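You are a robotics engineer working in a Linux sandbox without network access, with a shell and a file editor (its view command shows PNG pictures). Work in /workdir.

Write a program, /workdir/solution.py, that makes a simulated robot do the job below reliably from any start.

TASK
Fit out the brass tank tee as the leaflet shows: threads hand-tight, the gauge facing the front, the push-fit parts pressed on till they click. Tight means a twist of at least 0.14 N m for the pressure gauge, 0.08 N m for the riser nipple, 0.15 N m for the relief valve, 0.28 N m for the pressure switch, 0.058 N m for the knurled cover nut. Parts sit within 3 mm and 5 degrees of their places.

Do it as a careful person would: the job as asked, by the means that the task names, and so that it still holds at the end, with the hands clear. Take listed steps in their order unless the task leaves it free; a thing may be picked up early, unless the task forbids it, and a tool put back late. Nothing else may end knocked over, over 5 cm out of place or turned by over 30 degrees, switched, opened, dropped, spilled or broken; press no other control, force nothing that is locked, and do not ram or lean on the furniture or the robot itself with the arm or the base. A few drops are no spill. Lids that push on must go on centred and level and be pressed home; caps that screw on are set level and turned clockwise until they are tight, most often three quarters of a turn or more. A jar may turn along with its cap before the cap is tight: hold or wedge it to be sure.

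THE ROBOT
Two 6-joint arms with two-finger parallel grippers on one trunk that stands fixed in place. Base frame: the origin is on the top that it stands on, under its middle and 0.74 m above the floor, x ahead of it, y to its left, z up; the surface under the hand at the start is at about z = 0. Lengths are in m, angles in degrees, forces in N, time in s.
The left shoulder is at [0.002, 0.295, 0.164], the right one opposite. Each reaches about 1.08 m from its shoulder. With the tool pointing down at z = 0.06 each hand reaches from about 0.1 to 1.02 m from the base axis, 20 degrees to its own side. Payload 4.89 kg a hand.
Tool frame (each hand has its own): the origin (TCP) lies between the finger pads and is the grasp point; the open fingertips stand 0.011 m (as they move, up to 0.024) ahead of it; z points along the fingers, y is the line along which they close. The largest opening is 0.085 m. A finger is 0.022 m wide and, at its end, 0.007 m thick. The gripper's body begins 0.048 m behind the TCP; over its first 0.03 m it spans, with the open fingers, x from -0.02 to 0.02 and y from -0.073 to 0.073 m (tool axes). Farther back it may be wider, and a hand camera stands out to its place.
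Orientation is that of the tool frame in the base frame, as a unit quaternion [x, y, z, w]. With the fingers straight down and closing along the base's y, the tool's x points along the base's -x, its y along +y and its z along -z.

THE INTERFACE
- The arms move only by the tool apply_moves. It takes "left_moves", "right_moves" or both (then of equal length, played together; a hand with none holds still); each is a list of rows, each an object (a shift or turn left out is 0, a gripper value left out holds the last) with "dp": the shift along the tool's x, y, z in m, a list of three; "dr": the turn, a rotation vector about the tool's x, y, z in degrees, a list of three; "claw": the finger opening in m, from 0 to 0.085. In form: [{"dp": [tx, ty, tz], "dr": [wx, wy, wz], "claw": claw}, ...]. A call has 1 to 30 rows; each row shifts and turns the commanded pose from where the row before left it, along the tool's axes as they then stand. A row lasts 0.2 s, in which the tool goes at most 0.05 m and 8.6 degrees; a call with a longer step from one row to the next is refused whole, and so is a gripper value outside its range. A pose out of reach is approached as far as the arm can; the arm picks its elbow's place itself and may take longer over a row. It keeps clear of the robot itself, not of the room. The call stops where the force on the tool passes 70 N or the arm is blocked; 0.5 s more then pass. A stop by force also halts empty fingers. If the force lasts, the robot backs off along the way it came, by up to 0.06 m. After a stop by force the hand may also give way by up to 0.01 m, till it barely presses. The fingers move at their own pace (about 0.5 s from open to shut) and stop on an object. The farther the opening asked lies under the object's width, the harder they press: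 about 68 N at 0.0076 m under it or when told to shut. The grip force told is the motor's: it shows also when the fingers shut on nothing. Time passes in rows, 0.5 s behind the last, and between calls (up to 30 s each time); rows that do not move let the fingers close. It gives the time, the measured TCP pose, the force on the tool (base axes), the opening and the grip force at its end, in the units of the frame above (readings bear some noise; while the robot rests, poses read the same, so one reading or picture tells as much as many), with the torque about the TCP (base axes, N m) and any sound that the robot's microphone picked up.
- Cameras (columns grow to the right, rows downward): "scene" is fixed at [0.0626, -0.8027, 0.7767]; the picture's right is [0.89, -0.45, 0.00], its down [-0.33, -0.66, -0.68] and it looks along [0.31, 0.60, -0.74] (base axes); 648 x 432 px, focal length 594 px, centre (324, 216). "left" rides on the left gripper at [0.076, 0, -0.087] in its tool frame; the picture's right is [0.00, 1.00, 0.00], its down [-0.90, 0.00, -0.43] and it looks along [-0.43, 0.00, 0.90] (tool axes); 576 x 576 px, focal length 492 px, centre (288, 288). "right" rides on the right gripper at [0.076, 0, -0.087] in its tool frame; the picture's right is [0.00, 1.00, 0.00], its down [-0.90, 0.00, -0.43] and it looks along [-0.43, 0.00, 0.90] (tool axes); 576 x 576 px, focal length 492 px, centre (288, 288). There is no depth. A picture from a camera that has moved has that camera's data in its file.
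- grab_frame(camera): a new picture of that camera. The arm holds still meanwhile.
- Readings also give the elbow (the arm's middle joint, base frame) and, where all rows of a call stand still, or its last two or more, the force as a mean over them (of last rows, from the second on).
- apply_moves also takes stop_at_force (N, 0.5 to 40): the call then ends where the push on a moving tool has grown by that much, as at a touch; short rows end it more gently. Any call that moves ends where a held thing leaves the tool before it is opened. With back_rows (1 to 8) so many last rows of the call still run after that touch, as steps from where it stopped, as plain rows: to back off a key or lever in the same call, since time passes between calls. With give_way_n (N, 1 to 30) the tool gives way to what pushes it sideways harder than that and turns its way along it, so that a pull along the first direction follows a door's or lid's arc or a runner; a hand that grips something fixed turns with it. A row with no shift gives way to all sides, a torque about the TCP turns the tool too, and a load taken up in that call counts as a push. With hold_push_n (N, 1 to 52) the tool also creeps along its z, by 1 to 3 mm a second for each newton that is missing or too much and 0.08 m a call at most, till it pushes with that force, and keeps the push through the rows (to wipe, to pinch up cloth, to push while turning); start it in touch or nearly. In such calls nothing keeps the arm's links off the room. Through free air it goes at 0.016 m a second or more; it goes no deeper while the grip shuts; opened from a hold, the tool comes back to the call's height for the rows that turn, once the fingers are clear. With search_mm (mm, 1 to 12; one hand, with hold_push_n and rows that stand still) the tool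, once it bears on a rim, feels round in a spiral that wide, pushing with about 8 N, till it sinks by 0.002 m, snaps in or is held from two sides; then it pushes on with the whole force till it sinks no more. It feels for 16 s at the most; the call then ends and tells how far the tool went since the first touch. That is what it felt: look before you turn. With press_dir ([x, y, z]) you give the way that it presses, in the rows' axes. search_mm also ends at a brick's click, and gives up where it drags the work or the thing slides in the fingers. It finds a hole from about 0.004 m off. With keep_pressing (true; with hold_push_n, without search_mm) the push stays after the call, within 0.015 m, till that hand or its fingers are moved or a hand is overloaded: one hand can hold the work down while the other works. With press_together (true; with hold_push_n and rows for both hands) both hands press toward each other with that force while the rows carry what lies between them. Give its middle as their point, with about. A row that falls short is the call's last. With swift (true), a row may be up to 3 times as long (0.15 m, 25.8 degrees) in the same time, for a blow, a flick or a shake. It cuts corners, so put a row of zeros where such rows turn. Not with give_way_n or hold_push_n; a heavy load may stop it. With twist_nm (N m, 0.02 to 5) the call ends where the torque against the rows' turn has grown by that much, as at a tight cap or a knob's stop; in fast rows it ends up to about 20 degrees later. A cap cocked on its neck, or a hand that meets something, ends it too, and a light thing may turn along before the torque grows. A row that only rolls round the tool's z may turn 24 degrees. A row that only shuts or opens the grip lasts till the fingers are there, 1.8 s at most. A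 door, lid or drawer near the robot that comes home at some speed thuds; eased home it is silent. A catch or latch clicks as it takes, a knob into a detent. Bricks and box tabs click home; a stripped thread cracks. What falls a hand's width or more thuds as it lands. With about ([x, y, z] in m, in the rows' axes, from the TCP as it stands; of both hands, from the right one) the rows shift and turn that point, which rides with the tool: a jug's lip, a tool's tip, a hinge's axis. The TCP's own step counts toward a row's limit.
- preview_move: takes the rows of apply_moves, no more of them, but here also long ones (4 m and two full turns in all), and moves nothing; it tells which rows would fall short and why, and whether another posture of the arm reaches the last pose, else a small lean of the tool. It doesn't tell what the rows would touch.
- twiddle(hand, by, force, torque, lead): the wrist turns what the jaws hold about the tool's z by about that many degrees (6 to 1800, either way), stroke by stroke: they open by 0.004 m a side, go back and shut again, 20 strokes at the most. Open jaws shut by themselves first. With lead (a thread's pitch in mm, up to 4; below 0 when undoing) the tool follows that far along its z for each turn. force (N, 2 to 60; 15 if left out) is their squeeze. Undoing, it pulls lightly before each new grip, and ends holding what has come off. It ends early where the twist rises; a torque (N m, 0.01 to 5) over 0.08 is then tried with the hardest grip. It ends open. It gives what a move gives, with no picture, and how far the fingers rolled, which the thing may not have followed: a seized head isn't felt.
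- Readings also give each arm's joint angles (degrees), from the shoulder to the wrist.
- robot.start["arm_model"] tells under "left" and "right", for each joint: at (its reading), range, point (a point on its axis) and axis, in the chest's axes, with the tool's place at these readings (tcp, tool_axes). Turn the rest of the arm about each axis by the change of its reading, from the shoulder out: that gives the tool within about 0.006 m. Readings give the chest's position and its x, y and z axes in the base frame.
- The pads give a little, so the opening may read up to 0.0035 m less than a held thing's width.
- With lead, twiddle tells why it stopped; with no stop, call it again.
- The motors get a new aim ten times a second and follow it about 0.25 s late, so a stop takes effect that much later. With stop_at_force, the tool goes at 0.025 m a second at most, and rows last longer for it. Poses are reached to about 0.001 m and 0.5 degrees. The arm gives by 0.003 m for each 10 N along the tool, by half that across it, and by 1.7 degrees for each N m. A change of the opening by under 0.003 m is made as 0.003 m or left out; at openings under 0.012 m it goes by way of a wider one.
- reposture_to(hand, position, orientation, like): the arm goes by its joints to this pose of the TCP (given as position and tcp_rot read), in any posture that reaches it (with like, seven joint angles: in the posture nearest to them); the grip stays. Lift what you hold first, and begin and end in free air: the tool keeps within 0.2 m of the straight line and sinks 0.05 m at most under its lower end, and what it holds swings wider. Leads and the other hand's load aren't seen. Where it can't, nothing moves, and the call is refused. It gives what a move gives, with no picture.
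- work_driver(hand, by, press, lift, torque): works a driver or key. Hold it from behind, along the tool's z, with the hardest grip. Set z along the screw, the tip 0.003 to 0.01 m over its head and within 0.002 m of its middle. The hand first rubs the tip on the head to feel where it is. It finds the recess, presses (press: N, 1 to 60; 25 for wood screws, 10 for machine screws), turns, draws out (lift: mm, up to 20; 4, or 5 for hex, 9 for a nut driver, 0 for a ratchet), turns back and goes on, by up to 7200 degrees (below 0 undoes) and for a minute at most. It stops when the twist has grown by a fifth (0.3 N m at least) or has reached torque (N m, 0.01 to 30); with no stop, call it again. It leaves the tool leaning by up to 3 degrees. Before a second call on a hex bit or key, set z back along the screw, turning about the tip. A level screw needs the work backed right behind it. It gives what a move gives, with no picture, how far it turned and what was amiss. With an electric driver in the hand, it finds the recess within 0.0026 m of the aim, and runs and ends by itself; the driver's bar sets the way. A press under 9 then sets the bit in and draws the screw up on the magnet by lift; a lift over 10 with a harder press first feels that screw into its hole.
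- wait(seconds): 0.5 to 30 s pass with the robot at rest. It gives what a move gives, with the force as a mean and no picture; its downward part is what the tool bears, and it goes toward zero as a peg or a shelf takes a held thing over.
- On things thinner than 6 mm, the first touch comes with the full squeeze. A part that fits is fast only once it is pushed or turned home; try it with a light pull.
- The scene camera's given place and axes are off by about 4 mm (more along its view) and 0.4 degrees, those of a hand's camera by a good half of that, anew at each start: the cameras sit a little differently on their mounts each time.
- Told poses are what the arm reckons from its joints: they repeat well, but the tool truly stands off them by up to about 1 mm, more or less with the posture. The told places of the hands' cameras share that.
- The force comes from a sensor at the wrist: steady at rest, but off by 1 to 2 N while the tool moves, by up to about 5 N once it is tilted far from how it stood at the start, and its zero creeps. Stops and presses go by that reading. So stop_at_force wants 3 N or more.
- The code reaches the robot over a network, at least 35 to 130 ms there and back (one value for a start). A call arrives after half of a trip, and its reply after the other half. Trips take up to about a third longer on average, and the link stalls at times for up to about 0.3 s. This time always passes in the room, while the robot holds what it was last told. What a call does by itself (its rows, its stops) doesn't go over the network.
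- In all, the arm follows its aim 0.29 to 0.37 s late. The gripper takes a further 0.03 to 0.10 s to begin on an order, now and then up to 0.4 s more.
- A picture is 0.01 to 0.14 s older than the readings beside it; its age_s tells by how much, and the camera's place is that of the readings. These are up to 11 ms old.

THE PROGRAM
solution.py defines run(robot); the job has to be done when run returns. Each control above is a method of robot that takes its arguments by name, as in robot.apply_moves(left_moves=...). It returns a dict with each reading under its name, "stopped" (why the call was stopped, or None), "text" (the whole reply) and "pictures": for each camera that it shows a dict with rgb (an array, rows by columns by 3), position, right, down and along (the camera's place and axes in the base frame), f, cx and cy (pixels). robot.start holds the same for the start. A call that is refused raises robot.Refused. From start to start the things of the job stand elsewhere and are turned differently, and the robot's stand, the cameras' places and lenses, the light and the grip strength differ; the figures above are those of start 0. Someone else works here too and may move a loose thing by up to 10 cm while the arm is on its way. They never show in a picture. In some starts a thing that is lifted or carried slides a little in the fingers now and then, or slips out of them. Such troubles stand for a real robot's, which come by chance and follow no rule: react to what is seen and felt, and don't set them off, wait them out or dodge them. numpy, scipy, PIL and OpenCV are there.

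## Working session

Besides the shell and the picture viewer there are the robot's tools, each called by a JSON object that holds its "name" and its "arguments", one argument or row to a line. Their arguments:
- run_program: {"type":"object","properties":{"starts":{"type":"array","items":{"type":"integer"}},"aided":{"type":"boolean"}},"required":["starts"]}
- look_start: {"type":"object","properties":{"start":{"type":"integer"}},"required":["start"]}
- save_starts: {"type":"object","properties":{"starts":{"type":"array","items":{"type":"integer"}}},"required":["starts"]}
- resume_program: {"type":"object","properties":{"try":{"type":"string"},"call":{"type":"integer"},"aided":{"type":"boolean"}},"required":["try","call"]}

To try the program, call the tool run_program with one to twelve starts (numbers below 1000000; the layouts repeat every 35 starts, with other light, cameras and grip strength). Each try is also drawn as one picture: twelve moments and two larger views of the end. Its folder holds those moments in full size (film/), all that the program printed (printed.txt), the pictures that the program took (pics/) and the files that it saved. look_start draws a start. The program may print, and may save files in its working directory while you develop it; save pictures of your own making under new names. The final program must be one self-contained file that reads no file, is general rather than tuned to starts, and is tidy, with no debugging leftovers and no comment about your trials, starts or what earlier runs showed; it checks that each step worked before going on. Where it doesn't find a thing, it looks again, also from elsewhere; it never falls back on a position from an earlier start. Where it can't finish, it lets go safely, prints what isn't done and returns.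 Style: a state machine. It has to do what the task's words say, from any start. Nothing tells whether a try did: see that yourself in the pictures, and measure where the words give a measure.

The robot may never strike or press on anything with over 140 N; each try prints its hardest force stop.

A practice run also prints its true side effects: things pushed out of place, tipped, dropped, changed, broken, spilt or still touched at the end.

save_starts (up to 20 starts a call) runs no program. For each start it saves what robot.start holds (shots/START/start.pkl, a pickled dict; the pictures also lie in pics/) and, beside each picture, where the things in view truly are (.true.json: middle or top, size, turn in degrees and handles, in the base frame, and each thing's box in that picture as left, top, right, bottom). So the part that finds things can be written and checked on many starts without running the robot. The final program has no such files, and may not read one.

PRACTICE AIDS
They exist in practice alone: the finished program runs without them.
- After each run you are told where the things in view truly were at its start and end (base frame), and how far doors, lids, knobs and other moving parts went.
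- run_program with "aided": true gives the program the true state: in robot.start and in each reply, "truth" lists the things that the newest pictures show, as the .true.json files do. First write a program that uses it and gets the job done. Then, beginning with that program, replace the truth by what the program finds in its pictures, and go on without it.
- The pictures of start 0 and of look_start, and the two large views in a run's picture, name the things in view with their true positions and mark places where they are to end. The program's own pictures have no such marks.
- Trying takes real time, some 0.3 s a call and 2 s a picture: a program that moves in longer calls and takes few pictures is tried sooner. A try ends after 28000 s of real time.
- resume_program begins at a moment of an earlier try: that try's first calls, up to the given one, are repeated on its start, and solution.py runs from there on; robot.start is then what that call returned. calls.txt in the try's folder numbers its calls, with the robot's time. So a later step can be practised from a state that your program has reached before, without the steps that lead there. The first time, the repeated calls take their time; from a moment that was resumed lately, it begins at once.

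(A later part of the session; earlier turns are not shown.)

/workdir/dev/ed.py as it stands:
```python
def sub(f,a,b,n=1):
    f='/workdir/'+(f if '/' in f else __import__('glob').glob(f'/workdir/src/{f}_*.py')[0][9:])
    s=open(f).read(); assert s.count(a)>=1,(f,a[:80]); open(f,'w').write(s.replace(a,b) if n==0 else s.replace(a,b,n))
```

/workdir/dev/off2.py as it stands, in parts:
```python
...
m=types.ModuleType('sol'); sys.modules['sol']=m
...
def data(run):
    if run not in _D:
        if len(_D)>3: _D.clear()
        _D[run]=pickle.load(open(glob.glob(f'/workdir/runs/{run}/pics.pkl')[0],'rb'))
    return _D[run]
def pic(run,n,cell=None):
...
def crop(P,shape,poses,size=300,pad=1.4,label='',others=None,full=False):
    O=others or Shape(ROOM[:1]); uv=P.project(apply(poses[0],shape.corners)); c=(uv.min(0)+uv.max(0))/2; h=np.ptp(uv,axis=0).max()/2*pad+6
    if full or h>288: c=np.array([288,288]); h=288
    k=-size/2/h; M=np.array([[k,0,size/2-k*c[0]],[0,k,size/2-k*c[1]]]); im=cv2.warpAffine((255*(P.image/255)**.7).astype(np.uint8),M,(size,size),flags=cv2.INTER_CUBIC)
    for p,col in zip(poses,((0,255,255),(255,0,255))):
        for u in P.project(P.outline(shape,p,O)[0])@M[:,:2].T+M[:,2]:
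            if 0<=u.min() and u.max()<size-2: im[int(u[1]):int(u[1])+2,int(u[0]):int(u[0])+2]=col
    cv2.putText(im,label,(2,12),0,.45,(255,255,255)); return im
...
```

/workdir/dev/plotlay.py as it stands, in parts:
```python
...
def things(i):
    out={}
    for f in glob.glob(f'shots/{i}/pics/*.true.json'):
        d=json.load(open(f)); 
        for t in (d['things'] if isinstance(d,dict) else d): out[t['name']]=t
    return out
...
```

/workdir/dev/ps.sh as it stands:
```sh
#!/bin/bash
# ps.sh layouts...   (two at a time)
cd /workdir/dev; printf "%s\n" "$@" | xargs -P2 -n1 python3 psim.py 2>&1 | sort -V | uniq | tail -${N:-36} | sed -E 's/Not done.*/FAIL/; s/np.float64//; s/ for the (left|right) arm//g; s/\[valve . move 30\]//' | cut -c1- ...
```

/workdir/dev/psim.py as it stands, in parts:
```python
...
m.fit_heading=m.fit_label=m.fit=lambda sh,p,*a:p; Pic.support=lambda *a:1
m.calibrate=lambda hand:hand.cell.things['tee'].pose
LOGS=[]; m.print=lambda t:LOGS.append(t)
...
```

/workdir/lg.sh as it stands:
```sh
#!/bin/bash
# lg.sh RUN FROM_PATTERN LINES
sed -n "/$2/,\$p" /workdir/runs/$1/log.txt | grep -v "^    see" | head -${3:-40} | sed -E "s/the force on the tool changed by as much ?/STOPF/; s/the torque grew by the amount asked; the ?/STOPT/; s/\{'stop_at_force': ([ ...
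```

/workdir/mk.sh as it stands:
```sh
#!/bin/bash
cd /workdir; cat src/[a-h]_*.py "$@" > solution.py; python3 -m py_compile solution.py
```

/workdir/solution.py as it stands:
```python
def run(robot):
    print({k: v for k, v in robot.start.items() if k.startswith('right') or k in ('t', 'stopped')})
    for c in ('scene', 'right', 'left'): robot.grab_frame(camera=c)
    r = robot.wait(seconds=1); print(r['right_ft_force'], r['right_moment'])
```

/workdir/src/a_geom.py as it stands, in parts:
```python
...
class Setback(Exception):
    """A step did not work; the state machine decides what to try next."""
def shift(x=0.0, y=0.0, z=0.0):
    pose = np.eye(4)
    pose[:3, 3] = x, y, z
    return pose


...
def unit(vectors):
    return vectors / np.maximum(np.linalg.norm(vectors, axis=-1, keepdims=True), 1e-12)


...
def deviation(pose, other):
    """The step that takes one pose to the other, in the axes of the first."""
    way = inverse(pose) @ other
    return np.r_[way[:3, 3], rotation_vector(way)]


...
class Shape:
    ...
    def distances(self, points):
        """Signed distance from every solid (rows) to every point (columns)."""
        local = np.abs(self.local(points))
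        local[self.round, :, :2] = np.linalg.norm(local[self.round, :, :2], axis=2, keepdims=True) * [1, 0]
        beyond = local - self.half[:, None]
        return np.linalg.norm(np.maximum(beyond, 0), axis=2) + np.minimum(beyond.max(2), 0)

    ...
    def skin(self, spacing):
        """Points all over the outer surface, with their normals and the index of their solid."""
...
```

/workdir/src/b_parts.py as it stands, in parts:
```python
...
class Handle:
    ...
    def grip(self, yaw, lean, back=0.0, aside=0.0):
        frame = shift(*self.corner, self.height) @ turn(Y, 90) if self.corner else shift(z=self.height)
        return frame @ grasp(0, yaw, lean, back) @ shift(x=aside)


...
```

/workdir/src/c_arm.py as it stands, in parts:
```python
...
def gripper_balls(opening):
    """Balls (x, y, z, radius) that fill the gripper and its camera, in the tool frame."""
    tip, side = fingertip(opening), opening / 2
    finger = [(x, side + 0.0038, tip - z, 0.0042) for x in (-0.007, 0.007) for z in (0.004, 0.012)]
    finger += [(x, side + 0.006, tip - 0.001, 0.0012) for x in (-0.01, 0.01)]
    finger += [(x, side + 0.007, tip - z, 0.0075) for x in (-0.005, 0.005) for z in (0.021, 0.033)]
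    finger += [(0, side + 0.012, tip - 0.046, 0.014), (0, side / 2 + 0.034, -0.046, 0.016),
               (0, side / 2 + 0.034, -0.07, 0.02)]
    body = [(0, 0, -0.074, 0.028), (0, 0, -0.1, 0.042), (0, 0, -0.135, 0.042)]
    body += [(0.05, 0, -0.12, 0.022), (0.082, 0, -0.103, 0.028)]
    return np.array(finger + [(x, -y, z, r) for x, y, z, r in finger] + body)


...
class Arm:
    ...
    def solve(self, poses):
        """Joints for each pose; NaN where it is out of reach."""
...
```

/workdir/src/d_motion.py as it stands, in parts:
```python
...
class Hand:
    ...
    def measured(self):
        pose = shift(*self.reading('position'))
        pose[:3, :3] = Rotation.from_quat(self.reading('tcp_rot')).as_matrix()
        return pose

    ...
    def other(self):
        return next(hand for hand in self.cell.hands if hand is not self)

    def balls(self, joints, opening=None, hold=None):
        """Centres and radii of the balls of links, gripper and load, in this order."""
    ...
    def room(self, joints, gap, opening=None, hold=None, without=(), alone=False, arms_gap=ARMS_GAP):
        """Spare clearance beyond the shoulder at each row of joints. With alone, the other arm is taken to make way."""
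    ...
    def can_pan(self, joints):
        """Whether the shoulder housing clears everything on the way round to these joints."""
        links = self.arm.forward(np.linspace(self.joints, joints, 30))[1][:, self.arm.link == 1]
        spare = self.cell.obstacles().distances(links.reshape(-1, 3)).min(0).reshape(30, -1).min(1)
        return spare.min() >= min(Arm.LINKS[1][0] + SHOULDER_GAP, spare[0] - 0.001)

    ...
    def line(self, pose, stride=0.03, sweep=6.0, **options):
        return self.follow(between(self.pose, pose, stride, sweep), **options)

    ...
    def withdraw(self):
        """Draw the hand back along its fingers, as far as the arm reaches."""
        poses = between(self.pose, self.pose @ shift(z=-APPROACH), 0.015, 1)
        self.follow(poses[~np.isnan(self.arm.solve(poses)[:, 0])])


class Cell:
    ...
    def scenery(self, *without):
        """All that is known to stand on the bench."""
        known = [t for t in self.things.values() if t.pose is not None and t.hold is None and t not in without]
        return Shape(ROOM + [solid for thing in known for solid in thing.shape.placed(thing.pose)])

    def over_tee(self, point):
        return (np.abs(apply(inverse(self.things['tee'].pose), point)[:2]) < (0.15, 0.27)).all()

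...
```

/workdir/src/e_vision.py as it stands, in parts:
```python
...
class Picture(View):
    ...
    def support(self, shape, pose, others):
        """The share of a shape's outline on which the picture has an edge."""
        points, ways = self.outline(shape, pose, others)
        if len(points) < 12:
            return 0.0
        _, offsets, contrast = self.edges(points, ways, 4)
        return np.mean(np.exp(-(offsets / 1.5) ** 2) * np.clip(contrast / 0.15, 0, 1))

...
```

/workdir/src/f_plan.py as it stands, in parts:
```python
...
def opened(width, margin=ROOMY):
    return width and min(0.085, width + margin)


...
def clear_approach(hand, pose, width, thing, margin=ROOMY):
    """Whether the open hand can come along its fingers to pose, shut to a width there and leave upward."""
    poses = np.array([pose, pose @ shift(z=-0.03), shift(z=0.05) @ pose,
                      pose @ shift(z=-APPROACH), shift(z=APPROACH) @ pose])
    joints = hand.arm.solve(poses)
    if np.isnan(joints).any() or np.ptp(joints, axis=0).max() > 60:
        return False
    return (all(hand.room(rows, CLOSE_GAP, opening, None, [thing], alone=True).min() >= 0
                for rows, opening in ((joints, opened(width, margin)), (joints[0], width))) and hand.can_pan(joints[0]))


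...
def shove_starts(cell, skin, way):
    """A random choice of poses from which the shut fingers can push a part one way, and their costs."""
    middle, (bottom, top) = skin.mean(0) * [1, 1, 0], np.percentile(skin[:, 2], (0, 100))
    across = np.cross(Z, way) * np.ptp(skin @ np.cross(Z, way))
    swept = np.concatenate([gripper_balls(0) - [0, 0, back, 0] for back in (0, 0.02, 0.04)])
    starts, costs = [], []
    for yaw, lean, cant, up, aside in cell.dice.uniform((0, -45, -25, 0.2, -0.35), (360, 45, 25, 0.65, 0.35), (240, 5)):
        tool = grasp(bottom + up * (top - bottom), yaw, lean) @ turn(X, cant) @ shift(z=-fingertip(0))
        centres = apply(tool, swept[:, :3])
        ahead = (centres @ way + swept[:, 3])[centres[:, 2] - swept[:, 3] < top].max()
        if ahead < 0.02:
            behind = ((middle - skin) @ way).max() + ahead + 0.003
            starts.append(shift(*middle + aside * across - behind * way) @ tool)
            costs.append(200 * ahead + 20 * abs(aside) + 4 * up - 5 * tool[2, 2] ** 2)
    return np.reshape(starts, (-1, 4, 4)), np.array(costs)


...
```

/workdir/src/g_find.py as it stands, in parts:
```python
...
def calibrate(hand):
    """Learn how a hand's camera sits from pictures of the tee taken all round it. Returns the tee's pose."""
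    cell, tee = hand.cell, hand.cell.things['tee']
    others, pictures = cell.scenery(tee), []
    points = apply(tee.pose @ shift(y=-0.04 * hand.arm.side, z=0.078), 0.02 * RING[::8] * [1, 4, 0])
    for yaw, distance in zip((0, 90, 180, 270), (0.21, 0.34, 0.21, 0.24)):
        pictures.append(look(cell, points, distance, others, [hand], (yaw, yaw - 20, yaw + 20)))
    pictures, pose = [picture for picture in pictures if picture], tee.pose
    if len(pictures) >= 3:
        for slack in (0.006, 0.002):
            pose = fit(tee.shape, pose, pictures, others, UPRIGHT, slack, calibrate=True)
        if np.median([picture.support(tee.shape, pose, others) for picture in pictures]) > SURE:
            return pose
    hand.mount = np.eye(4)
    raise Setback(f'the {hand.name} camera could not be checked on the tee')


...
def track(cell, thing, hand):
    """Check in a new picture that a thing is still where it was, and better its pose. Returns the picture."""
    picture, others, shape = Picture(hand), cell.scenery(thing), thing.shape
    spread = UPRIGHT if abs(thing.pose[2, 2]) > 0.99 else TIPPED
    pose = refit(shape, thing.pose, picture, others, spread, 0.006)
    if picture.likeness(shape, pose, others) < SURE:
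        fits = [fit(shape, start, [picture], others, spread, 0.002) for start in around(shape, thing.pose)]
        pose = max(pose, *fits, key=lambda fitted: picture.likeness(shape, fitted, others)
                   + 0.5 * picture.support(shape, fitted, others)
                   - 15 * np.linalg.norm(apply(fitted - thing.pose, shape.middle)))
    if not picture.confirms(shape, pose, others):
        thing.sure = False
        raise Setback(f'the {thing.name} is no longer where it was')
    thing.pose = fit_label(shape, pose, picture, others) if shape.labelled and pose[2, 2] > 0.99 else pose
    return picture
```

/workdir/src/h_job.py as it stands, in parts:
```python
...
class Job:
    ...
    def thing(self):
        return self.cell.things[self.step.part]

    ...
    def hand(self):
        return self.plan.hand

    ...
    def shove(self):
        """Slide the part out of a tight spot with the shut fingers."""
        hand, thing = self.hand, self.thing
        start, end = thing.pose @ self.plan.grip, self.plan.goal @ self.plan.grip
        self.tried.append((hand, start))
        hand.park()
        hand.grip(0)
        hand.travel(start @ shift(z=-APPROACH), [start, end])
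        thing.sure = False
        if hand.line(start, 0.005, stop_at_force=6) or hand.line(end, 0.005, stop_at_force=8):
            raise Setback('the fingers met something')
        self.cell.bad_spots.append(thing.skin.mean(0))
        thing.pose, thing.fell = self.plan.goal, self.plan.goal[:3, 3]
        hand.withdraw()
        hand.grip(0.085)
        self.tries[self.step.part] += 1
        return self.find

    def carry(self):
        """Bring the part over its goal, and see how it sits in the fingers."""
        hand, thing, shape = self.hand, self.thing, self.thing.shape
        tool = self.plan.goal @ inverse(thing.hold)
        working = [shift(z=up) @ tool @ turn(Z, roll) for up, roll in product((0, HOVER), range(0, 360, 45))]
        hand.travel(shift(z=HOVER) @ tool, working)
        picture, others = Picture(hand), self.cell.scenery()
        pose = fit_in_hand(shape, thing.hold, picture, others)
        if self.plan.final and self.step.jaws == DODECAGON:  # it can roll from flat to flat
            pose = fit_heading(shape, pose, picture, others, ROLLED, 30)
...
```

View /workdir/viz/m.png

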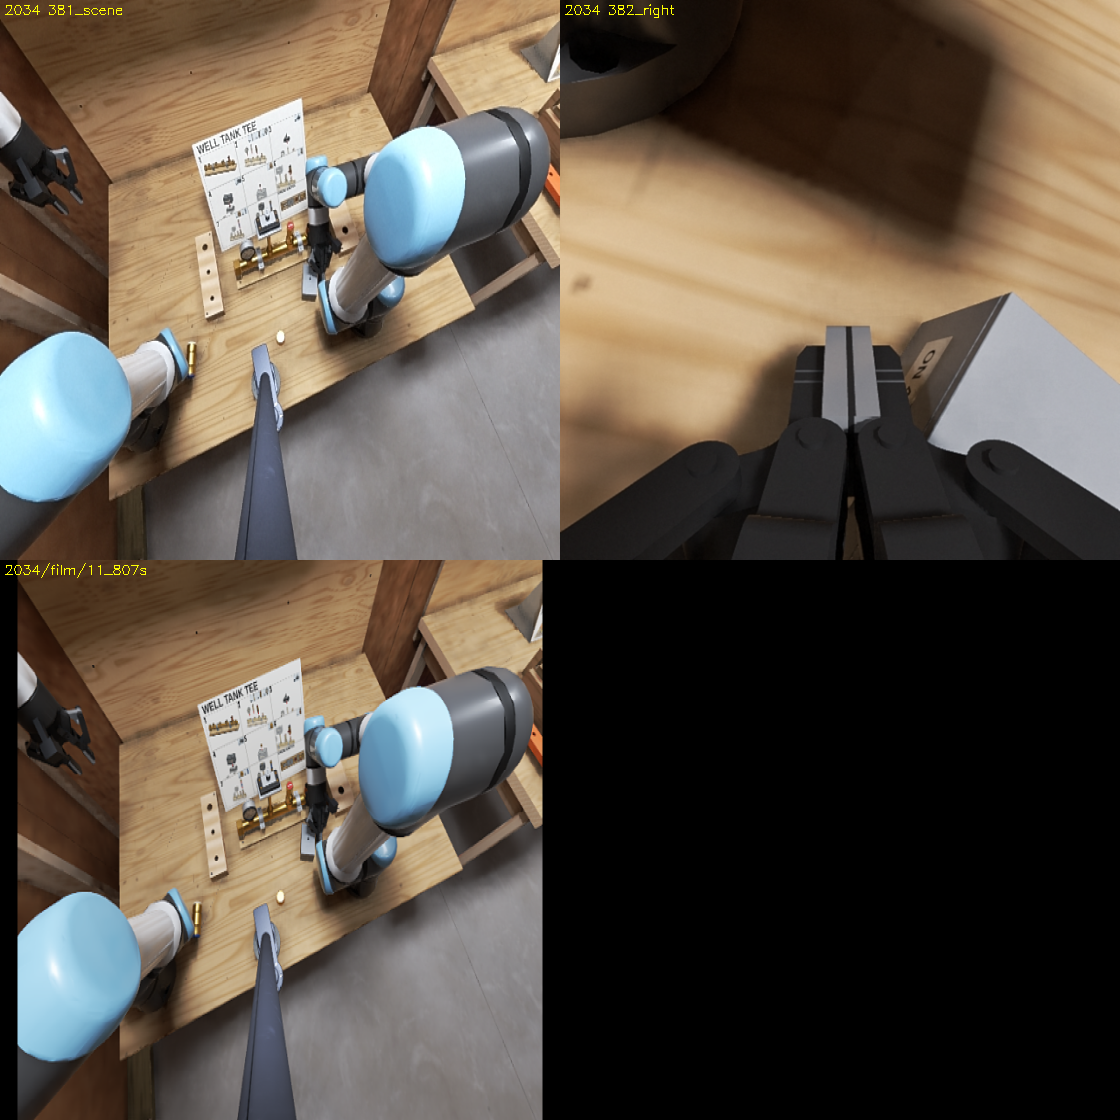

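```bash
cd /workdir/dev; cat > q2.py <<'EOF'
from off2 import *
run='051_start2024'
for n,stop in ((70,[.4071,-.0066,.0885]),(75,[.4071,-.0071,.0867])):
    cell,P=pic(run,n); h=P.hand; print(h.measured[:3,2],h.measured[:3,3],h.joints)
    pose=h.measured.copy(); pose[:3,3]=stop; q=h.arm.solve(pose)[0]; print(q)
    c,r=h.balls(q); c=c[0]; link=np.r_[h.arm.link,np.full(len(r)-len(h.arm.link),8)]
    S=cell.scenery(); d=S.distances(c)-r
    for k in [k for k in np.argsort(d.min(0)) if link[k]>0][:4]:
        print(k,link[k],c[k],r[k],round(d[:,k].min(),4),S.solids[d[:,k].argmin()].colour,S.solids[d[:,k].argmin()].pose[:3,3])
    D=np.linalg.norm(c[:,None]-c,axis=2)-r[:,None]-r
    for a in range(6): print(a,np.array([D[link==a][:,link==b].min() for b in range(a+2,9)]))
    c2,r2=h.other.balls(h.other.joints); print('other',(np.linalg.norm(c[:,None]-c2[0],axis=2)-r[:,None]-r2).min())
EOF
python3 q2.py; python3 off2.py 400 2 051_start2024 70:valve:f 75:valve:f; ../lg.sh 051_start2024 "^carry valve left t=1626" 32 170 | tail -29
```

```text
[ 0.3054 -0.3923 -0.8677] [ 0.401  -0.      0.1005] [-32.   11.  133.2 172.5  -9.8  17.6]
[-32.3603  13.9267 132.2754 174.5416  -9.6675  17.2626]
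69 8 [ 0.3486 -0.0081  0.1492] 0.02 0.0026 grey [ 0.3253 -0.0244  0.1209]
68 8 [ 0.3559 -0.0175  0.1284] 0.016 0.0124 grey [ 0.3253 -0.0244  0.1209]
67 8 [ 0.3691 -0.02    0.1108] 0.014 0.0276 grey [ 0.3253 -0.0244  0.1209]
71 8 [0.3766 0.0326 0.1753] 0.042 0.0311 grey [ 0.3253 -0.0244  0.1209]
0 [0.0208 0.2565 0.1818 0.2133 0.2269 0.3232 0.3341]
1 [0.3031 0.2129 0.2263 0.2117 0.321  0.3176]
2 [0.037  0.1941 0.1831 0.2556 0.3214]
3 [0.288  0.2873 0.2916 0.4123]
4 [0.0419 0.0742 0.1206]
5 [0.0123 0.0604]
other 0.20069808578443074
[ 0.307  -0.398  -0.8645] [0.4003 0.0003 0.1006] [ -31.9   11.   133.5  173.2  -10.1 -161.8]
[ -32.286    14.3147  132.5024  175.4569   -9.9314 -162.0686]
56 8 [ 0.3481 -0.0078  0.147 ] 0.02 0.0016 grey [ 0.3253 -0.0244  0.1209]
55 8 [ 0.3555 -0.0173  0.1263] 0.016 0.012 grey [ 0.3253 -0.0244  0.1209]
54 8 [ 0.3688 -0.02    0.1088] 0.014 0.0273 grey [ 0.3253 -0.0244  0.1209]
71 8 [0.3764 0.0327 0.1731] 0.042 0.0299 grey [ 0.3253 -0.0244  0.1209]
0 [0.0208 0.2566 0.1811 0.2123 0.226  0.3215 0.3746]
1 [0.3031 0.2117 0.2248 0.2103 0.3191 0.3556]
2 [0.037  0.193  0.1822 0.2536 0.3403]
3 [0.288  0.2875 0.29   0.4111]
4 [0.0419 0.0741 0.1215]
5 [0.0123 0.0604]
other 0.20353965865127763
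 . l f4 p[0.5391,0.2573,0.0307] r-19.5 F[0.5,-0.3,-1.5] M0.02 w0.0336 STOPF
 fit 83 L0.72 s0.78 [-0.3 0.9 0.1] [-1.3 0.5 -0.1] [603.3 232.2 16.5] y157.1 up[-0.26 0.96 -0. ] true [0.568,0.255,0.019] y158 t90 z-0.011
find valve left t=1650 real=1902 
choose_grip valve None t=1650 real=1902 
 plan False grip [-3. 10.9 72.5] y105.4 up[ 0.87 0. -0.5 ] goal [468.5 297.4 0.1] y-60.0 
pick valve left t=1650 real=1902 
 fit 84 L0.71 s0.78 [ 0.1 -0.1 0.4] [0.2 0.1 0.1] [603.3 232.1 16.9] y157.8 up[-0.27 0.96 0. ] true [0.568,0.255,0.019] y158 t90 z-0.011
 fit 85 L0.43 s0.78 [-0. -0.4 -0.1] [-0.5 0.1 -0. ] [603.3 231.7 16.7] y157.6 up[-0.26 0.97 0. ] true [0.568,0.255,0.019] y158 t90 z-0.011
carry valve left t=1666 real=1919 lag217.8 h92.9 w0.0336
 inhand 86 L0.60 s0.82 [-0.3 0.6 0.5] [ 0. -0. 0.] [468.2 297.8 68.8] y-60.0  true [0.465,0.305,0.11] y-60 t0 z0.069
set_down valve left t=1677 real=1936 lag-0.1 h49.8 w0.0336
 . l f4 p[0.4773,0.3054,0.0731] r15.1 F[1.2,-0.7,0.2] M-0.11 w0.0336 STOPF
 fit 87 L0.65 s0.72 [ 0.6 1.1 -0. ] [-0. -0. -0.7] [469.2 298.5 0. ] y-60.7  true [0.466,0.305,0.041] y-60 t0 z0.0
find valve left t=1685 real=1947 
choose_grip valve None t=1685 real=1947 
 plan True grip [ 0. 0. 76.] y45.0 up[ 0. 0. -1.] goal [ 315.1 -274.4 83. ] y-0.2 
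pick valve right t=1685 real=1947 
 fit 88 L0.58 s0.69 [-1. 0.5 -0. ] [0. 0. 2.1] [468.2 299. 0. ] y-58.6  true [0.466,0.305,0.041] y-60 t0 z0.0
 fit 89 L0.05 s0.29 [-0.3 -0.3 -0. ] [-0. 0. 0.1] [467.9 298.7 0. ] y-58.5  true [0.531,0.308,0.019] y-153 t90 z-0.011
SETBACK pick the valve is no longer where it was w0.0525 true [0.531,0.308,0.019] y-153 t90 z-0.011
recover valve right t=1726 real=1982 
find valve right t=1732 real=1986 
 agreed [91] [0.62 [571. 319.3 18.9] y-161.6 up[-0.25 0.97 -0.04],0.32 [498. 282. 16.1] y33.7 up[-0.31 0.95 0.04]] 1.3s
 agreed [91,92] [0.61 [571.6 319.2 16.7] y-154.2 up[-0.3 0.95 -0. ],0.60 [571.6 319.2 16.6] y-154.2 up[-0.25 0.97 -0. ]] 4.1s
 agreed [91,92,93] [0.61 [571.5 319. 16.9] y-154.1 up[-0.3 0.95 -0. ],0.60 [571.5 319. 16.9] y-154.1 up[-0.27 0.96 -0. ]] 9.0s
 located valve 93 [571.5 319. 16.9] y-154.1 up[-0.3 0.95 -0. ] true [0.531,0.308,0.019] y-153 t90 z-0.011
choose_grip valve None t=1797 real=2080 
 plan False grip [-3.1 9.9 72. ] y107.6 up[ 0.87 0. -0.5 ] goal [519.7 298.4 0. ] y-30.0 
pick valve left t=1797 real=2080 
```

View /workdir/viz/m.png

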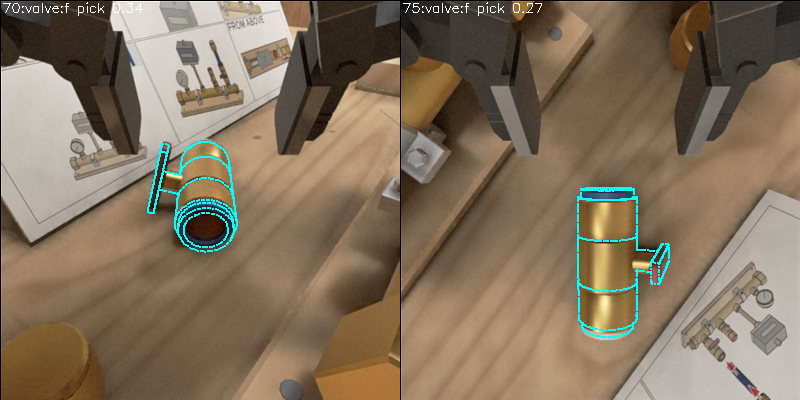

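```bash
cd /workdir/dev; python3 off2.py 360 3 051_start2024 87:valve:f 88:valve:f 89:valve:f 051_start2000 25:gauge 26:gauge 27:gauge; grep -n -B12 "SETBACK check" ../runs/051_start2000/log.txt | grep -v "see " | cut -c1-170; grep -E "calib|located tee" ../runs/051_start2000/log.txt | cut -c1-170
```

```text
57-    . l {'twist_nm': 0.22} p[0.2666, -0.0751, 0.1362] r-47.7 F[1.3, 0.6, 0.4] M0.01 w0.0228  
58-    . l {'twist_nm': 0.22} p[0.2666, -0.0751, 0.1362] r-49.8 F[3.6, -2.4, -0.6] M0.03 w0.0228  
59-    . l {'twist_nm': 0.22} p[0.2658, -0.0752, 0.1356] r-166.3 F[0.1, 0.6, -0.2] M-0.01 w0.0228  
60-    . l {'twist_nm': 0.22} p[0.2661, -0.0741, 0.1347] r-166.0 F[-2.7, 1.3, -0.7] M0.02 w0.0228  
61-    . l {'twist_nm': 0.22} p[0.2664, -0.0744, 0.1348] r-15.3 F[0.1, 0.1, -0.4] M0.06 w0.0228  
62-    . l {'twist_nm': 0.22} p[0.2665, -0.0745, 0.1348] r-37.9 F[-0.4, 0.4, 0.1] M-0.02 w0.0232 the torque grew by the amount asked; the 
63-    . l {'twist_nm': 1.0} p[0.2665, -0.0745, 0.1348] r-37.9 F[-0.7, 0.2, -0.2] M0.23 w0.0232  
64-    . l {'twist_nm': 1.0} p[0.2665, -0.0745, 0.1348] r-37.9 F[-0.8, 0.1, -0.2] M0.57 w0.0232  
65-release gauge left t=342 real=432 lag-0.9 h1.8 w0.0232
66-check gauge left t=345 real=434 
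67-    fit 26 L0.38 s0.66 [-3.3 -4.7 -0. ] [ 0.  0. -1.] [264.6 -78.1  72. ] y-1.0 up[ 0. -0.  1.] true [0.267, -0.075, 0.11] y-1 t0 z0.072
68-    heading 26 s0.67 [264.5 -78.1  72. ] y-0.3 up[ 0. -0.  1.] true [0.267, -0.075, 0.11] y-1 t0 z0.072
69:SETBACK check it does not sit in its place w0.0409 true [0.267, -0.075, 0.11] y-1 t0 z0.072
  located tee 5 [ 269.2 -198.     0. ] y-0.2 up[0. 0. 1.] 
  calibrated left [0.4 1.2 4.8] [0.3  0.03 0.  ] [ 268.9 -197.1   -0. ] y0.1 up[ 0. -0.  1.]
  calibrated right [1.2 0.8 2.1] [-0.12  0.04 -0.01] [ 266.9 -199.7    0. ] y-0.2 up[ 0. -0.  1.]
```

View /workdir/viz/m.png

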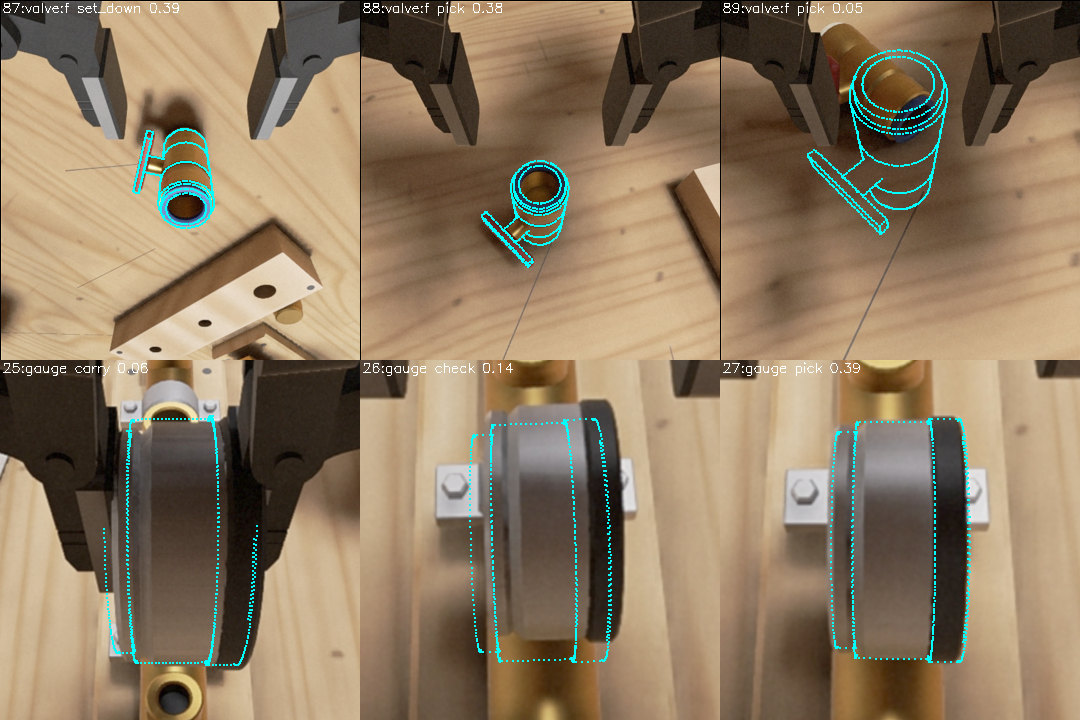

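```bash
cd /workdir; for r in runs/051_start* runs/04[5-9]_start*; do [ -f $r/log.txt ] && grep -E "calibrated" $r/log.txt | python3 -c "
import sys,re,numpy as np
o=[]
for l in sys.stdin:
    a=[np.array(x.split(),float) for x in re.findall(r'\[([^\]]*)\]',l)]; p=a[2][:2]; e=(p-[316.5,-200]+25)%50-25; o.append(f'{e.round(1)} m{a[0]}')
print('$r'[5:],*o)"; done | tail -32; cd dev; python3 - <<'EOF'
from off2 import *
d=data('051_start2000')
print([(i,p['hand'][0]) for i,p in enumerate(d['pics'][:26])])
EOF
grep -n "located\|calib" ../runs/051_start2000/log.txt | head -12 | cut -c1-100
```

```text
046_start358 [-1.3 -0.4] m[ 0.  -1.9  1.4] [-0.9 -0.1] m[ 2.   0.9 -1.7]
046_start359 [-0.2 -0.9] m[-0.1  0.6 -0.2] [-0.3  0.3] m[-0.8 -0.3 -1.8]
046_start360 [ 0.1 -0.2] m[ 0.1 -1.8  1.8] [ 0.4 -0.2] m[ 2.7  0.5 -0.3]
046_start361 [-0.3 -0.4] m[ 1.9  1.  -2.2] [-0.5 -0.3] m[-0.7  0.7  3.2]
046_start362 [-0.6 -0.1] m[-2.5 -1.1  4. ] [-0.2  0.2] m[ 2.5 -1.1  6. ]
046_start363 [ 0.1 -0.1] m[-0.3 -1.   4.4] [0.  0.3] m[-1.2  1.9 -1.2]
047_start365 [-1.1  0.4] m[ 0.3  0.4 -1.2] [-0.6  0.4] m[ 0.5 -1.9 -3. ]
047_start366 [0.3 0.5] m[-1.8  1.2  3.5] [0.  0.1] m[ 0.1  1.4 -1.4]
047_start368 [-0.5 -0.3] m[ 1.   2.1 -1.3] [-0.6  0.1] m[ 0.8  2.3 -0.7]
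047_start369 [-0.7  0.1] m[ 0.2 -0.7  1.4] [-0.5 -0.1] m[-2.1  1.5  0.9]
047_start371 [-0.7  0.1] m[ 2.5 -0.5  4. ] [-0.5  0.8] m[ 0.6  0.4 -0.1]
047_start373 [-0.5 -1.4] m[-0.4 -1.5  0.3] [-0.1 -0.6] m[-1.  -1.9 -0.1]
047_start374 [-0.6  0.1] m[-0.4  0.3  4.2] [ 0.5 -0.9] m[ 1.9  0.7 -2.5]
047_start375 [-0.1 -0.3] m[-2.1 -1.3 -4.4] [-0.4 -0.2] m[ 0.9 -1.5  1.6]
047_start376 [-1.1 -0.2] m[ 0.9 -2.1  0.8] [-1.  -0.4] m[-0.7 -1.1 -1.4]
047_start378 [-0.7 -0.6] m[-2.1 -2.  -3.7] [-0.7  0.2] m[ 0.7 -1.6  4.5]
047_start381 [-0.3 -0.9] m[-0.7 -1.9  1.8] [ 0.  -0.2] m[-0.4 -0.5 -4.1]
047_start382 [-0.3 -0.8] m[-0.5 -1.6 -2.5] [-0.6 -0.4] m[-1.   0.   0.8]
048_start384 [-0.1  0.7] m[ 1.2 -0.8  4.8] [-0.6  0.4] m[ 0.3 -0.4 -0. ]
048_start387 [ 0.  -0.3] m[-1.  -0.2 -1.9] [0.5 0.4] m[-0.9 -0.4  5.3]
048_start390 [0.5 1.5] m[-0.1  0.7  2.5] [0.3 0.3] m[-1.3 -0.4  0. ]
048_start394 [ 0.5 -0.7] m[ 0.9 -2.1 -1.7] [ 0.9 -0.7] m[-2.2  2.1 -3.4]
048_start398 [-0.7  0.3] m[ 0.  -0.6  0.8] [0.6 1.1] m[2.  1.5 0.1]
048_start403 [-0.3  1.4] m[ 0.4 -2.2 -0.8] [-0.3  0.9] m[ 0.7  1.6 -3.5]
048_start411 [ 0.  -0.7] m[-1.4 -1.   1.8] [-0.1 -0.5] m[-1.5 -0.7  3.5]
048_start413 [-0.5  0. ] m[ 0.1  1.2 -3.3] [-1.1 -0.4] m[-1.7  1.8 -0.2]
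049_start420 [-0.3 -0.5] m[-2.4 -0.  -0.5] [ 0.9 -0.2] m[ 1.2 -0.9 -0.7]
049_start422 [ 0.3 -0.2] m[ 1.4  1.1 -0.7] [0.5 0.5] m[-1.5  0.2  1.8]
049_start427 [-1.1  0.6] m[-2.6  2.3  1.9] [-0.8  0.2] m[ 1.6  0.2 -2.4]
049_start432 [-1.2 -0.8] m[0.6 1.3 1.4] [-1.  -0.6] m[-0.5 -0.2 -0.3]
049_start439 [-0.8  0.5] m[-0.2 -0.3  0.1] [0.1 0.4] m[ 1.8  0.8 -2.4]
049_start445 [0.1 0.4] m[ 0.2  1.3 -2.4] [-0.5 -0.4] m[ 0.9  1.3 -4. ]
[(0, 'l'), (1, 'r'), (2, 'l'), (3, 'l'), (4, 'r'), (5, 'r'), (6, 'r'), (7, 'r'), (8, 'r'), (9, 'l'), (10, 'r'), (11, 'l'), (12, 'l'), (13, 'l'), (14, 'l'), (15, 'r'), (16, 'r'), (17, 'r'), (18, 'r'), (19, 'r'), (20, 'r'), (21, 'l'), (22, 'r'), (23, 'l'), (24, 'l'), (25, 'l')]
6:  located tee 5 [ 269.2 -198.     0. ] y-0.2 up[0. 0. 1.] 
11:  located leaflet 8 [ 483.2 -214.3   -0. ] y-9.5 up[-0. -0.  1.] true [0.499, -0.219, 0.133] y-9 
14:  located left rack 9 [290.3  87.8   0. ] y0.2 up[ 0. -0.  1.] 
18:  located right rack 10 [ 297.  -487.7    0. ] y-0.3 up[-0.  0.  1.] 
19:  calibrated left [0.4 1.2 4.8] [0.3  0.03 0.  ] [ 268.9 -197.1   -0. ] y0.1 up[ 0. -0.  1.]
20:  calibrated right [1.2 0.8 2.1] [-0.12  0.04 -0.01] [ 266.9 -199.7    0. ] y-0.2 up[ 0. -0.  1.]
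23:  located cover 19 [ 504.7 -587.4   -0. ] y-114.2 up[0. 0. 1.] true [0.504, -0.587, 0.026] y-114 
27:  located valve 20 [101.4  33.8  16.3] y-64.8 up[-0.24  0.97  0.  ] true [0.111, -0.007, 0.019] y
30:  located cap 21 [343.4 172.    0. ] y12.0 up[-0.  0.  1.] true [0.34, 0.173, 0.016] y-134 t0 z0.
33:  located nut 22 [  37.7 -538.8   -0. ] y4.0 up[ 0. -0.  1.] true [0.038, -0.538, 0.008] y-88 t0 
```

```bash
cd /workdir/dev; cat > q3.py <<'EOF'
from off2 import *
run='051_start2000'; cell,P=pic(run,11); Ps=[pic(run,n,cell)[1] for n in (11,12,13,14)]; h=Ps[0].hand; tee=cell.things['tee']; O=cell.scenery(tee)
print(deviation(np.eye(4),h.mount),tee.pose[:3,3])
for p in Ps: print(p.eye, p.pose[:3,2])
ims=[]
for start in (tee.pose,shift(.2665,-.2),shift(.2669,-.1997)):
  for slacks in ((.006,.002),(.006,.006,.002),(.003,.002)):
    h.mount=np.eye(4); pose=start
    for s in slacks: pose=fit(tee.shape,pose,Ps,O,UPRIGHT,s,calibrate=True)
    d=deviation(np.eye(4),h.mount); print(slacks,pose[:2,3]*1000,d[:3]*1000,d[3:],np.array([p.support(tee.shape,pose,O) for p in Ps]))
    if len(ims)<4: ims+=[crop(p,tee.shape,[pose],450,full=True,others=O) for p in Ps]
cv2.imwrite('/workdir/viz/m.png',np.vstack([np.hstack(ims[:2]),np.hstack(ims[2:])])[...,::-1])
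EOF
python3 q3.py
```

```text
[0. 0. 0. 0. 0. 0.] [ 0.2692 -0.198   0.    ]
[ 0.2163 -0.1389  0.28  ] [ 0.2527 -0.0893 -0.9634]
[ 0.2381 -0.243   0.4056] [ 0.0929  0.2495 -0.9639]
[ 0.3904 -0.1577  0.2496] [-0.5789  0.0007 -0.8154]
[ 0.2907 -0.0968  0.3095] [-0.0889 -0.2547 -0.9629]
(0.006, 0.002) [ 268.886  -197.1583] [0.4606 1.2092 4.7962] [0.3037 0.0212 0.0058] [0.5821 0.8475 0.3614 0.3102]
(0.006, 0.006, 0.002) [ 268.8848 -197.1613] [0.4584 1.2054 4.8179] [0.3046 0.0214 0.0056] [0.5809 0.848  0.3594 0.3103]
(0.003, 0.002) [ 268.8868 -197.1527] [0.4545 1.2109 4.8071] [0.3041 0.0217 0.007 ] [0.5804 0.8475 0.3607 0.3077]
(0.006, 0.002) [ 266.1368 -199.4474] [ 1.0088 -2.5475  4.0903] [0.233  0.1822 0.0377] [0.8036 0.8345 0.6894 0.8291]
(0.006, 0.006, 0.002) [ 266.1441 -199.4387] [ 1.0012 -2.5335  4.0762] [0.2336 0.1838 0.0389] [0.8045 0.8359 0.6916 0.8284]
(0.003, 0.002) [ 266.1265 -199.4554] [ 1.0124 -2.5614  4.1034] [0.2323 0.1813 0.0365] [0.8015 0.8358 0.6866 0.8293]
(0.006, 0.002) [ 266.1368 -199.4474] [ 1.0088 -2.5471  4.0904] [0.2331 0.1822 0.0378] [0.8036 0.8351 0.6893 0.8291]
(0.006, 0.006, 0.002) [ 266.1441 -199.4387] [ 1.0012 -2.5334  4.076 ] [0.2336 0.1838 0.039 ] [0.8045 0.8359 0.6916 0.8283]
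(0.003, 0.002) [ 267.7325 -200.397 ] [ 1.4755 -0.4046  4.8597] [ 0.2892 -0.0262  0.0205] [0.8096 0.601  0.3845 0.3326]
```

View /workdir/viz/m.png

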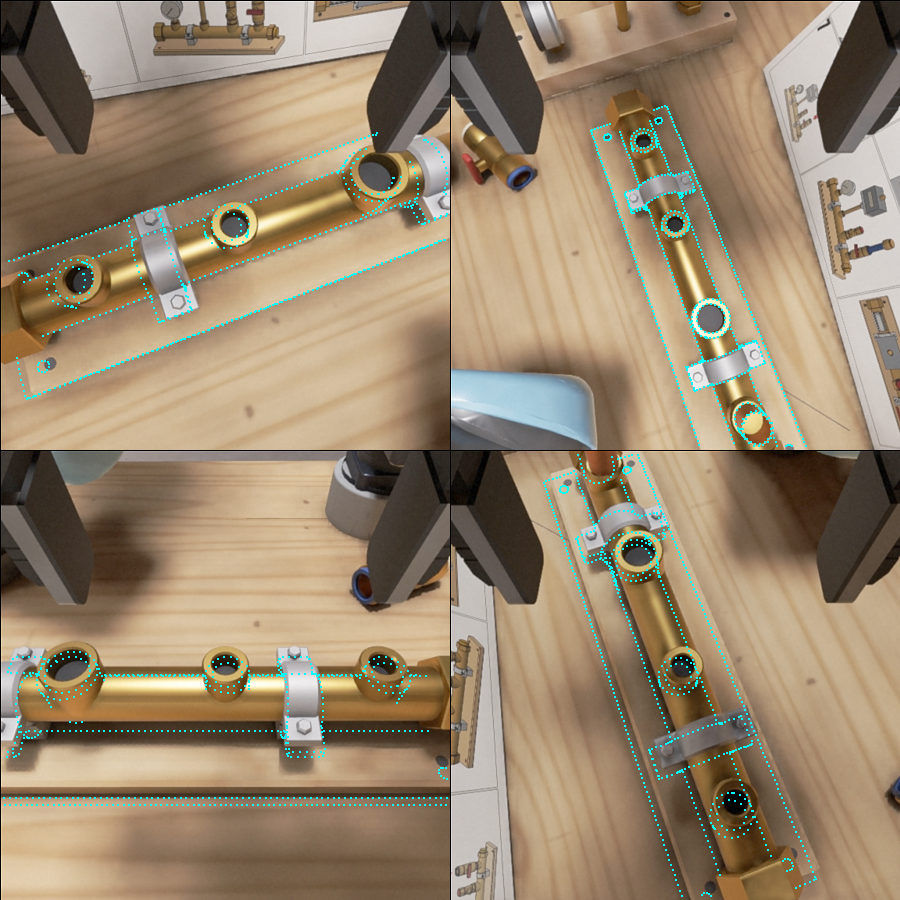

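```bash
cd /workdir/dev; cat > q4.py <<'EOF'
from off2 import *
import re
def one(run):
    d=data(run); ps=d['pics']; out=[]
    for k,name in enumerate(('left','right')):
        last=max(i for i,p in enumerate(ps) if np.allclose(p['mounts'][k],np.eye(4)))
        idx=[i for i in range(last-3,last+1) if ps[i]['hand']==name]
        cell,_=pic(run,idx[0]); Ps=[pic(run,n,cell)[1] for n in idx]; h=Ps[0].hand; tee=cell.things['tee']; O=cell.scenery(tee); R=[]; t=time.time()
        for step in .004*NEIGHBOURS[::3]:
            h.mount=np.eye(4); pose=shift(*step)@tee.pose
            for s in (.006,.002): pose=fit(tee.shape,pose,Ps,O,UPRIGHT,s,calibrate=True)
            S=np.array([p.support(tee.shape,pose,O) for p in Ps]); R.append((S.mean(),S.min(),((pose[:2,3]*1000-[316.5,-200]+25)%50-25).round(1)))
            if len(R)==1 and S.min()>.68: break
        b=max(R,key=lambda r:r[0]); out.append(f'{R[0][1]:.2f}'+(f' -> {b[0]:.2f}/{b[1]:.2f} {R[0][2]}->{b[2]} n{sum(r[0]>b[0]-.02 for r in R)} {time.time()-t:.0f}s' if len(R)>1 else ''))
    return out
for run in sys.argv[1:]:
    try: print(run[-9:],*one(run.split('/')[-1]),sep=' | ',flush=True)
    except Exception as e: print(run,repr(e)[:60])
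EOF
ls -d ../runs/051_start* ../runs/04[5-9]_start* | while read r; do [ -f $r/pics.pkl ] && echo $r; done | xargs -P2 -n8 python3 q4.py > /tmp/q4.out 2>&1; grep -c . /tmp/q4.out; grep -- "->" /tmp/q4.out | cut -c1-170; grep -v -- "->" /tmp/q4.out | awk '{print $3, $5}' | tr '\n' ' '
```

```text
43
_start363 | 0.67 -> 0.76/0.67 [ 0.1 -0.1]->[ 0.1 -0.1] n6 11s | 0.77
_start357 | 0.68 -> 0.79/0.68 [ 1.2 -0.1]->[ 1.2 -0.1] n6 11s | 0.81
_start365 | 0.67 -> 0.76/0.67 [-1.1  0.4]->[-1.1  0.4] n9 10s | 0.80
_start357 | 0.67 -> 0.80/0.67 [ 1.1 -0.2]->[ 1.1 -0.2] n5 11s | 0.81
_start368 | 0.68 -> 0.75/0.68 [-0.5 -0.3]->[-0.5 -0.3] n8 10s | 0.75
_start358 | 0.67 -> 0.76/0.67 [-1.3 -0.4]->[-1.3 -0.4] n6 11s | 0.79
_start359 | 0.61 -> 0.72/0.61 [-0.2 -0.9]->[-0.2 -0.9] n6 10s | 0.82
_start371 | 0.62 -> 0.76/0.62 [-0.7  0.1]->[-0.7  0.1] n6 10s | 0.81
_start373 | 0.67 -> 0.74/0.67 [-0.5 -1.4]->[-0.5 -1.4] n5 11s | 0.75
_start375 | 0.65 -> 0.74/0.65 [-0.1 -0.3]->[-0.1 -0.3] n9 11s | 0.74
_start394 | 0.66 -> 0.76/0.66 [ 0.5 -0.7]->[ 0.5 -0.7] n5 10s | 0.78
_start378 | 0.67 -> 0.76/0.67 [-0.7 -0.5]->[-0.7 -0.5] n4 10s | 0.71
_start382 | 0.65 -> 0.75/0.65 [-0.3 -0.8]->[-0.3 -0.8] n6 11s | 0.79
_start422 | 0.65 -> 0.75/0.65 [ 0.3 -0.2]->[ 0.3 -0.2] n7 11s | 0.79
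_start384 | 0.67 -> 0.79/0.67 [-0.1  0.7]->[-0.1  0.7] n9 11s | 0.72
_start387 | 0.66 -> 0.77/0.66 [-0.  -0.3]->[-0.  -0.3] n6 11s | 0.74
_start445 | 0.66 -> 0.75/0.66 [0.1 0.4]->[0.1 0.4] n6 11s | 0.81
_start390 | 0.65 -> 0.74/0.65 [0.5 1.5]->[0.5 1.5] n4 11s | 0.73
start2000 | 0.31 -> 0.79/0.69 [2.4 2.8]->[-0.4  0.6] n2 11s | 0.76
start2012 | 0.66 -> 0.78/0.66 [-1.   0.3]->[-1.   0.3] n6 10s | 0.76
start2025 | 0.68 -> 0.78/0.68 [-1.6 -0.1]->[-1.6 -0.1] n7 11s | 0.80
0.70 0.80 0.71 0.78 0.69 0.80 0.69 0.82 0.73 0.80 0.68 0.81 0.69 0.77 0.71 0.75 0.73 0.76 0.73 0.78 0.71 0.74 0.70 0.79 0.72 0.78 0.69 0.79 0.69 0.81 0.70 0.79 0.70 0.77 0.73 0.78 0.68 0.76 0.70 0.76 0.71 0.79 0.71 0.75 
```

```bash
cd /workdir/dev; cat > p57.py <<'EOF'
from ed import sub
sub('g', '''    pictures, pose = [picture for picture in pictures if picture], tee.pose
    if len(pictures) >= 3:
        for slack in (0.006, 0.002):
            pose = fit(tee.shape, pose, pictures, others, UPRIGHT, slack, calibrate=True)
        if np.median([picture.support(tee.shape, pose, others) for picture in pictures]) > SURE:
            return pose
    hand.mount = np.eye(4)
    raise Setback(f'the {hand.name} camera could not be checked on the tee')
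''', '''    pictures, fits = [picture for picture in pictures if picture], [(SURE, None, np.eye(4))]
    offsets = [np.zeros(3), *(size * way for size in (0.004, 0.002, 0.007) for way in NEIGHBOURS[3::3])]
    for offset in offsets if len(pictures) >= 3 else ():
        hand.mount, pose = np.eye(4), shift(*offset) @ tee.pose
        for slack in (0.006, 0.002):
            pose = fit(tee.shape, pose, pictures, others, UPRIGHT, slack, calibrate=True)
        supports = [picture.support(tee.shape, pose, others) for picture in pictures]
        fits.append((np.mean(supports), pose, hand.mount))
        if min(supports) > 0.6:
            break
    _, pose, hand.mount = max(fits, key=itemgetter(0))
    if pose is None:
        raise Setback(f'the {hand.name} camera could not be checked on the tee')
    return pose
''')
sub('c', '''    body = [(0, 0, -0.074''', '''    finger += [(x, 0.055 + 0.14 * min(opening, 0.05), -0.063 - 0.28 * opening, 0.009) for x in (-0.007, 0.007)]
    body = [(0, 0, -0.074''')
sub('f', '''    poses = np.array([pose, pose @ shift(z=-0.03), shift(z=0.05) @ pose,
                      pose @ shift(z=-APPROACH), shift(z=APPROACH) @ pose])
    joints = hand.arm.solve(poses)
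    if np.isnan(joints).any() or np.ptp(joints, axis=0).max() > 60:
        return False
    return (all(hand.room(rows, CLOSE_GAP, opening, None, [thing], alone=True).min() >= 0
                for rows, opening in ((joints, opened(width, margin)), (joints[0], width))) and hand.can_pan(joints[0]))
''', '''    runs = np.linspace(0, APPROACH, 6)
    joints = hand.arm.solve([*(pose @ shift(z=-run) for run in runs), *(shift(z=run) @ pose for run in runs[1:])])
    if np.isnan(joints).any() or np.ptp(joints, axis=0).max() > 60:
        return False
    stages = (joints[::5], opened(width, margin)), (joints[0], width), (joints, opened(width, margin))
    return (all(hand.room(rows, CLOSE_GAP, opening, None, [thing], alone=True).min() >= 0 for rows, opening in stages)
            and hand.can_pan(joints[0]))
''')
sub('f', "[centres[:, 2] - swept[:, 3] < top].max()", "[centres[:, 2] - swept[:, 3] < top + 0.003].max()")
sub('h', '''        thing.sure = False
        if hand.line(start, 0.005, stop_at_force=6) or hand.line(end, 0.005, stop_at_force=8):
            raise Setback('the fingers met something')
        self.cell.bad_spots.append(thing.skin.mean(0))
        thing.pose, thing.fell = self.plan.goal, self.plan.goal[:3, 3]
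        hand.withdraw()
        hand.grip(0.085)
        self.tries[self.step.part] += 1
''', '''        self.cell.bad_spots.append(thing.skin.mean(0))
        thing.sure = False
        stopped = hand.line(start, 0.005, stop_at_force=6)
        if not stopped:
            stopped = hand.line(end, 0.005, stop_at_force=8)
            stroke = (hand.pose - start)[:3, 3] * [1, 1, 0]
            thing.pose = shift(*stroke) @ thing.pose
            thing.fell = thing.pose[:3, 3]
            hand.line(shift(*-0.3 * min(np.linalg.norm(stroke), 0.03) * unit(stroke)) @ hand.pose, 0.005)
        self.cell.jolted |= bool(stopped) and self.cell.over_tee(hand.pose[:3, 3])
        hand.withdraw()
        hand.grip(0.085)
        if stopped:
            raise Setback('the fingers met something')
        self.tries[self.step.part] += 1
''')
sub('h', '''                thing.sure = False
                raise Setback(f'the fingers did not get round it: {stopped}')
''', '''                thing.sure = False
                self.cell.jolted |= self.cell.over_tee(hand.pose[:3, 3])
                raise Setback('the fingers did not get round it')
''')
EOF
python3 p57.py; cd ..; ./mk.sh; sed -i "s/^m.calibrate=/m.calibrate=/" dev/psim.py; dev/ps.sh $(seq 0 34) | grep -E "gap|arms|FAIL|shove|:|slow"
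```

```text
3 t489 cpu29 slow(9, 'carry') 
4 t532 cpu55 slow(28, 'pick') arms(16, 'pick', 'nut') [cover r shove [-0.04  0.14]] [cover l 10] [valve l move 20] 
13 t486 cpu97 slow(77, 'carry') [nut r 10] [valve l move 20]  [valve r 10] [cap r 10]
29 t491 cpu27 slow(8, 'choose_grip') [valve r shove [-0.05 -0.09]] 
33 t492 cpu20 arms(16, 'pick', 'nut') [valve l move 0] 
```

{"name": "save_starts", "arguments": {
  "starts": [2035,2047,2069,2059,2050,2043,2056,2066]
}}

```text
shots/2035: start.pkl, pics/000_scene.true.json, pics/000_right.true.json, pics/000_left.true.json
shots/2047: start.pkl, pics/000_scene.true.json, pics/000_right.true.json, pics/000_left.true.json
shots/2069: start.pkl, pics/000_scene.true.json, pics/000_right.true.json, pics/000_left.true.json
shots/2059: start.pkl, pics/000_scene.true.json, pics/000_right.true.json, pics/000_left.true.json
shots/2050: start.pkl, pics/000_scene.true.json, pics/000_right.true.json, pics/000_left.true.json
shots/2043: start.pkl, pics/000_scene.true.json, pics/000_right.true.json, pics/000_left.true.json
shots/2056: start.pkl, pics/000_scene.true.json, pics/000_right.true.json, pics/000_left.true.json
shots/2066: start.pkl, pics/000_scene.true.json, pics/000_right.true.json, pics/000_left.true.json
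```

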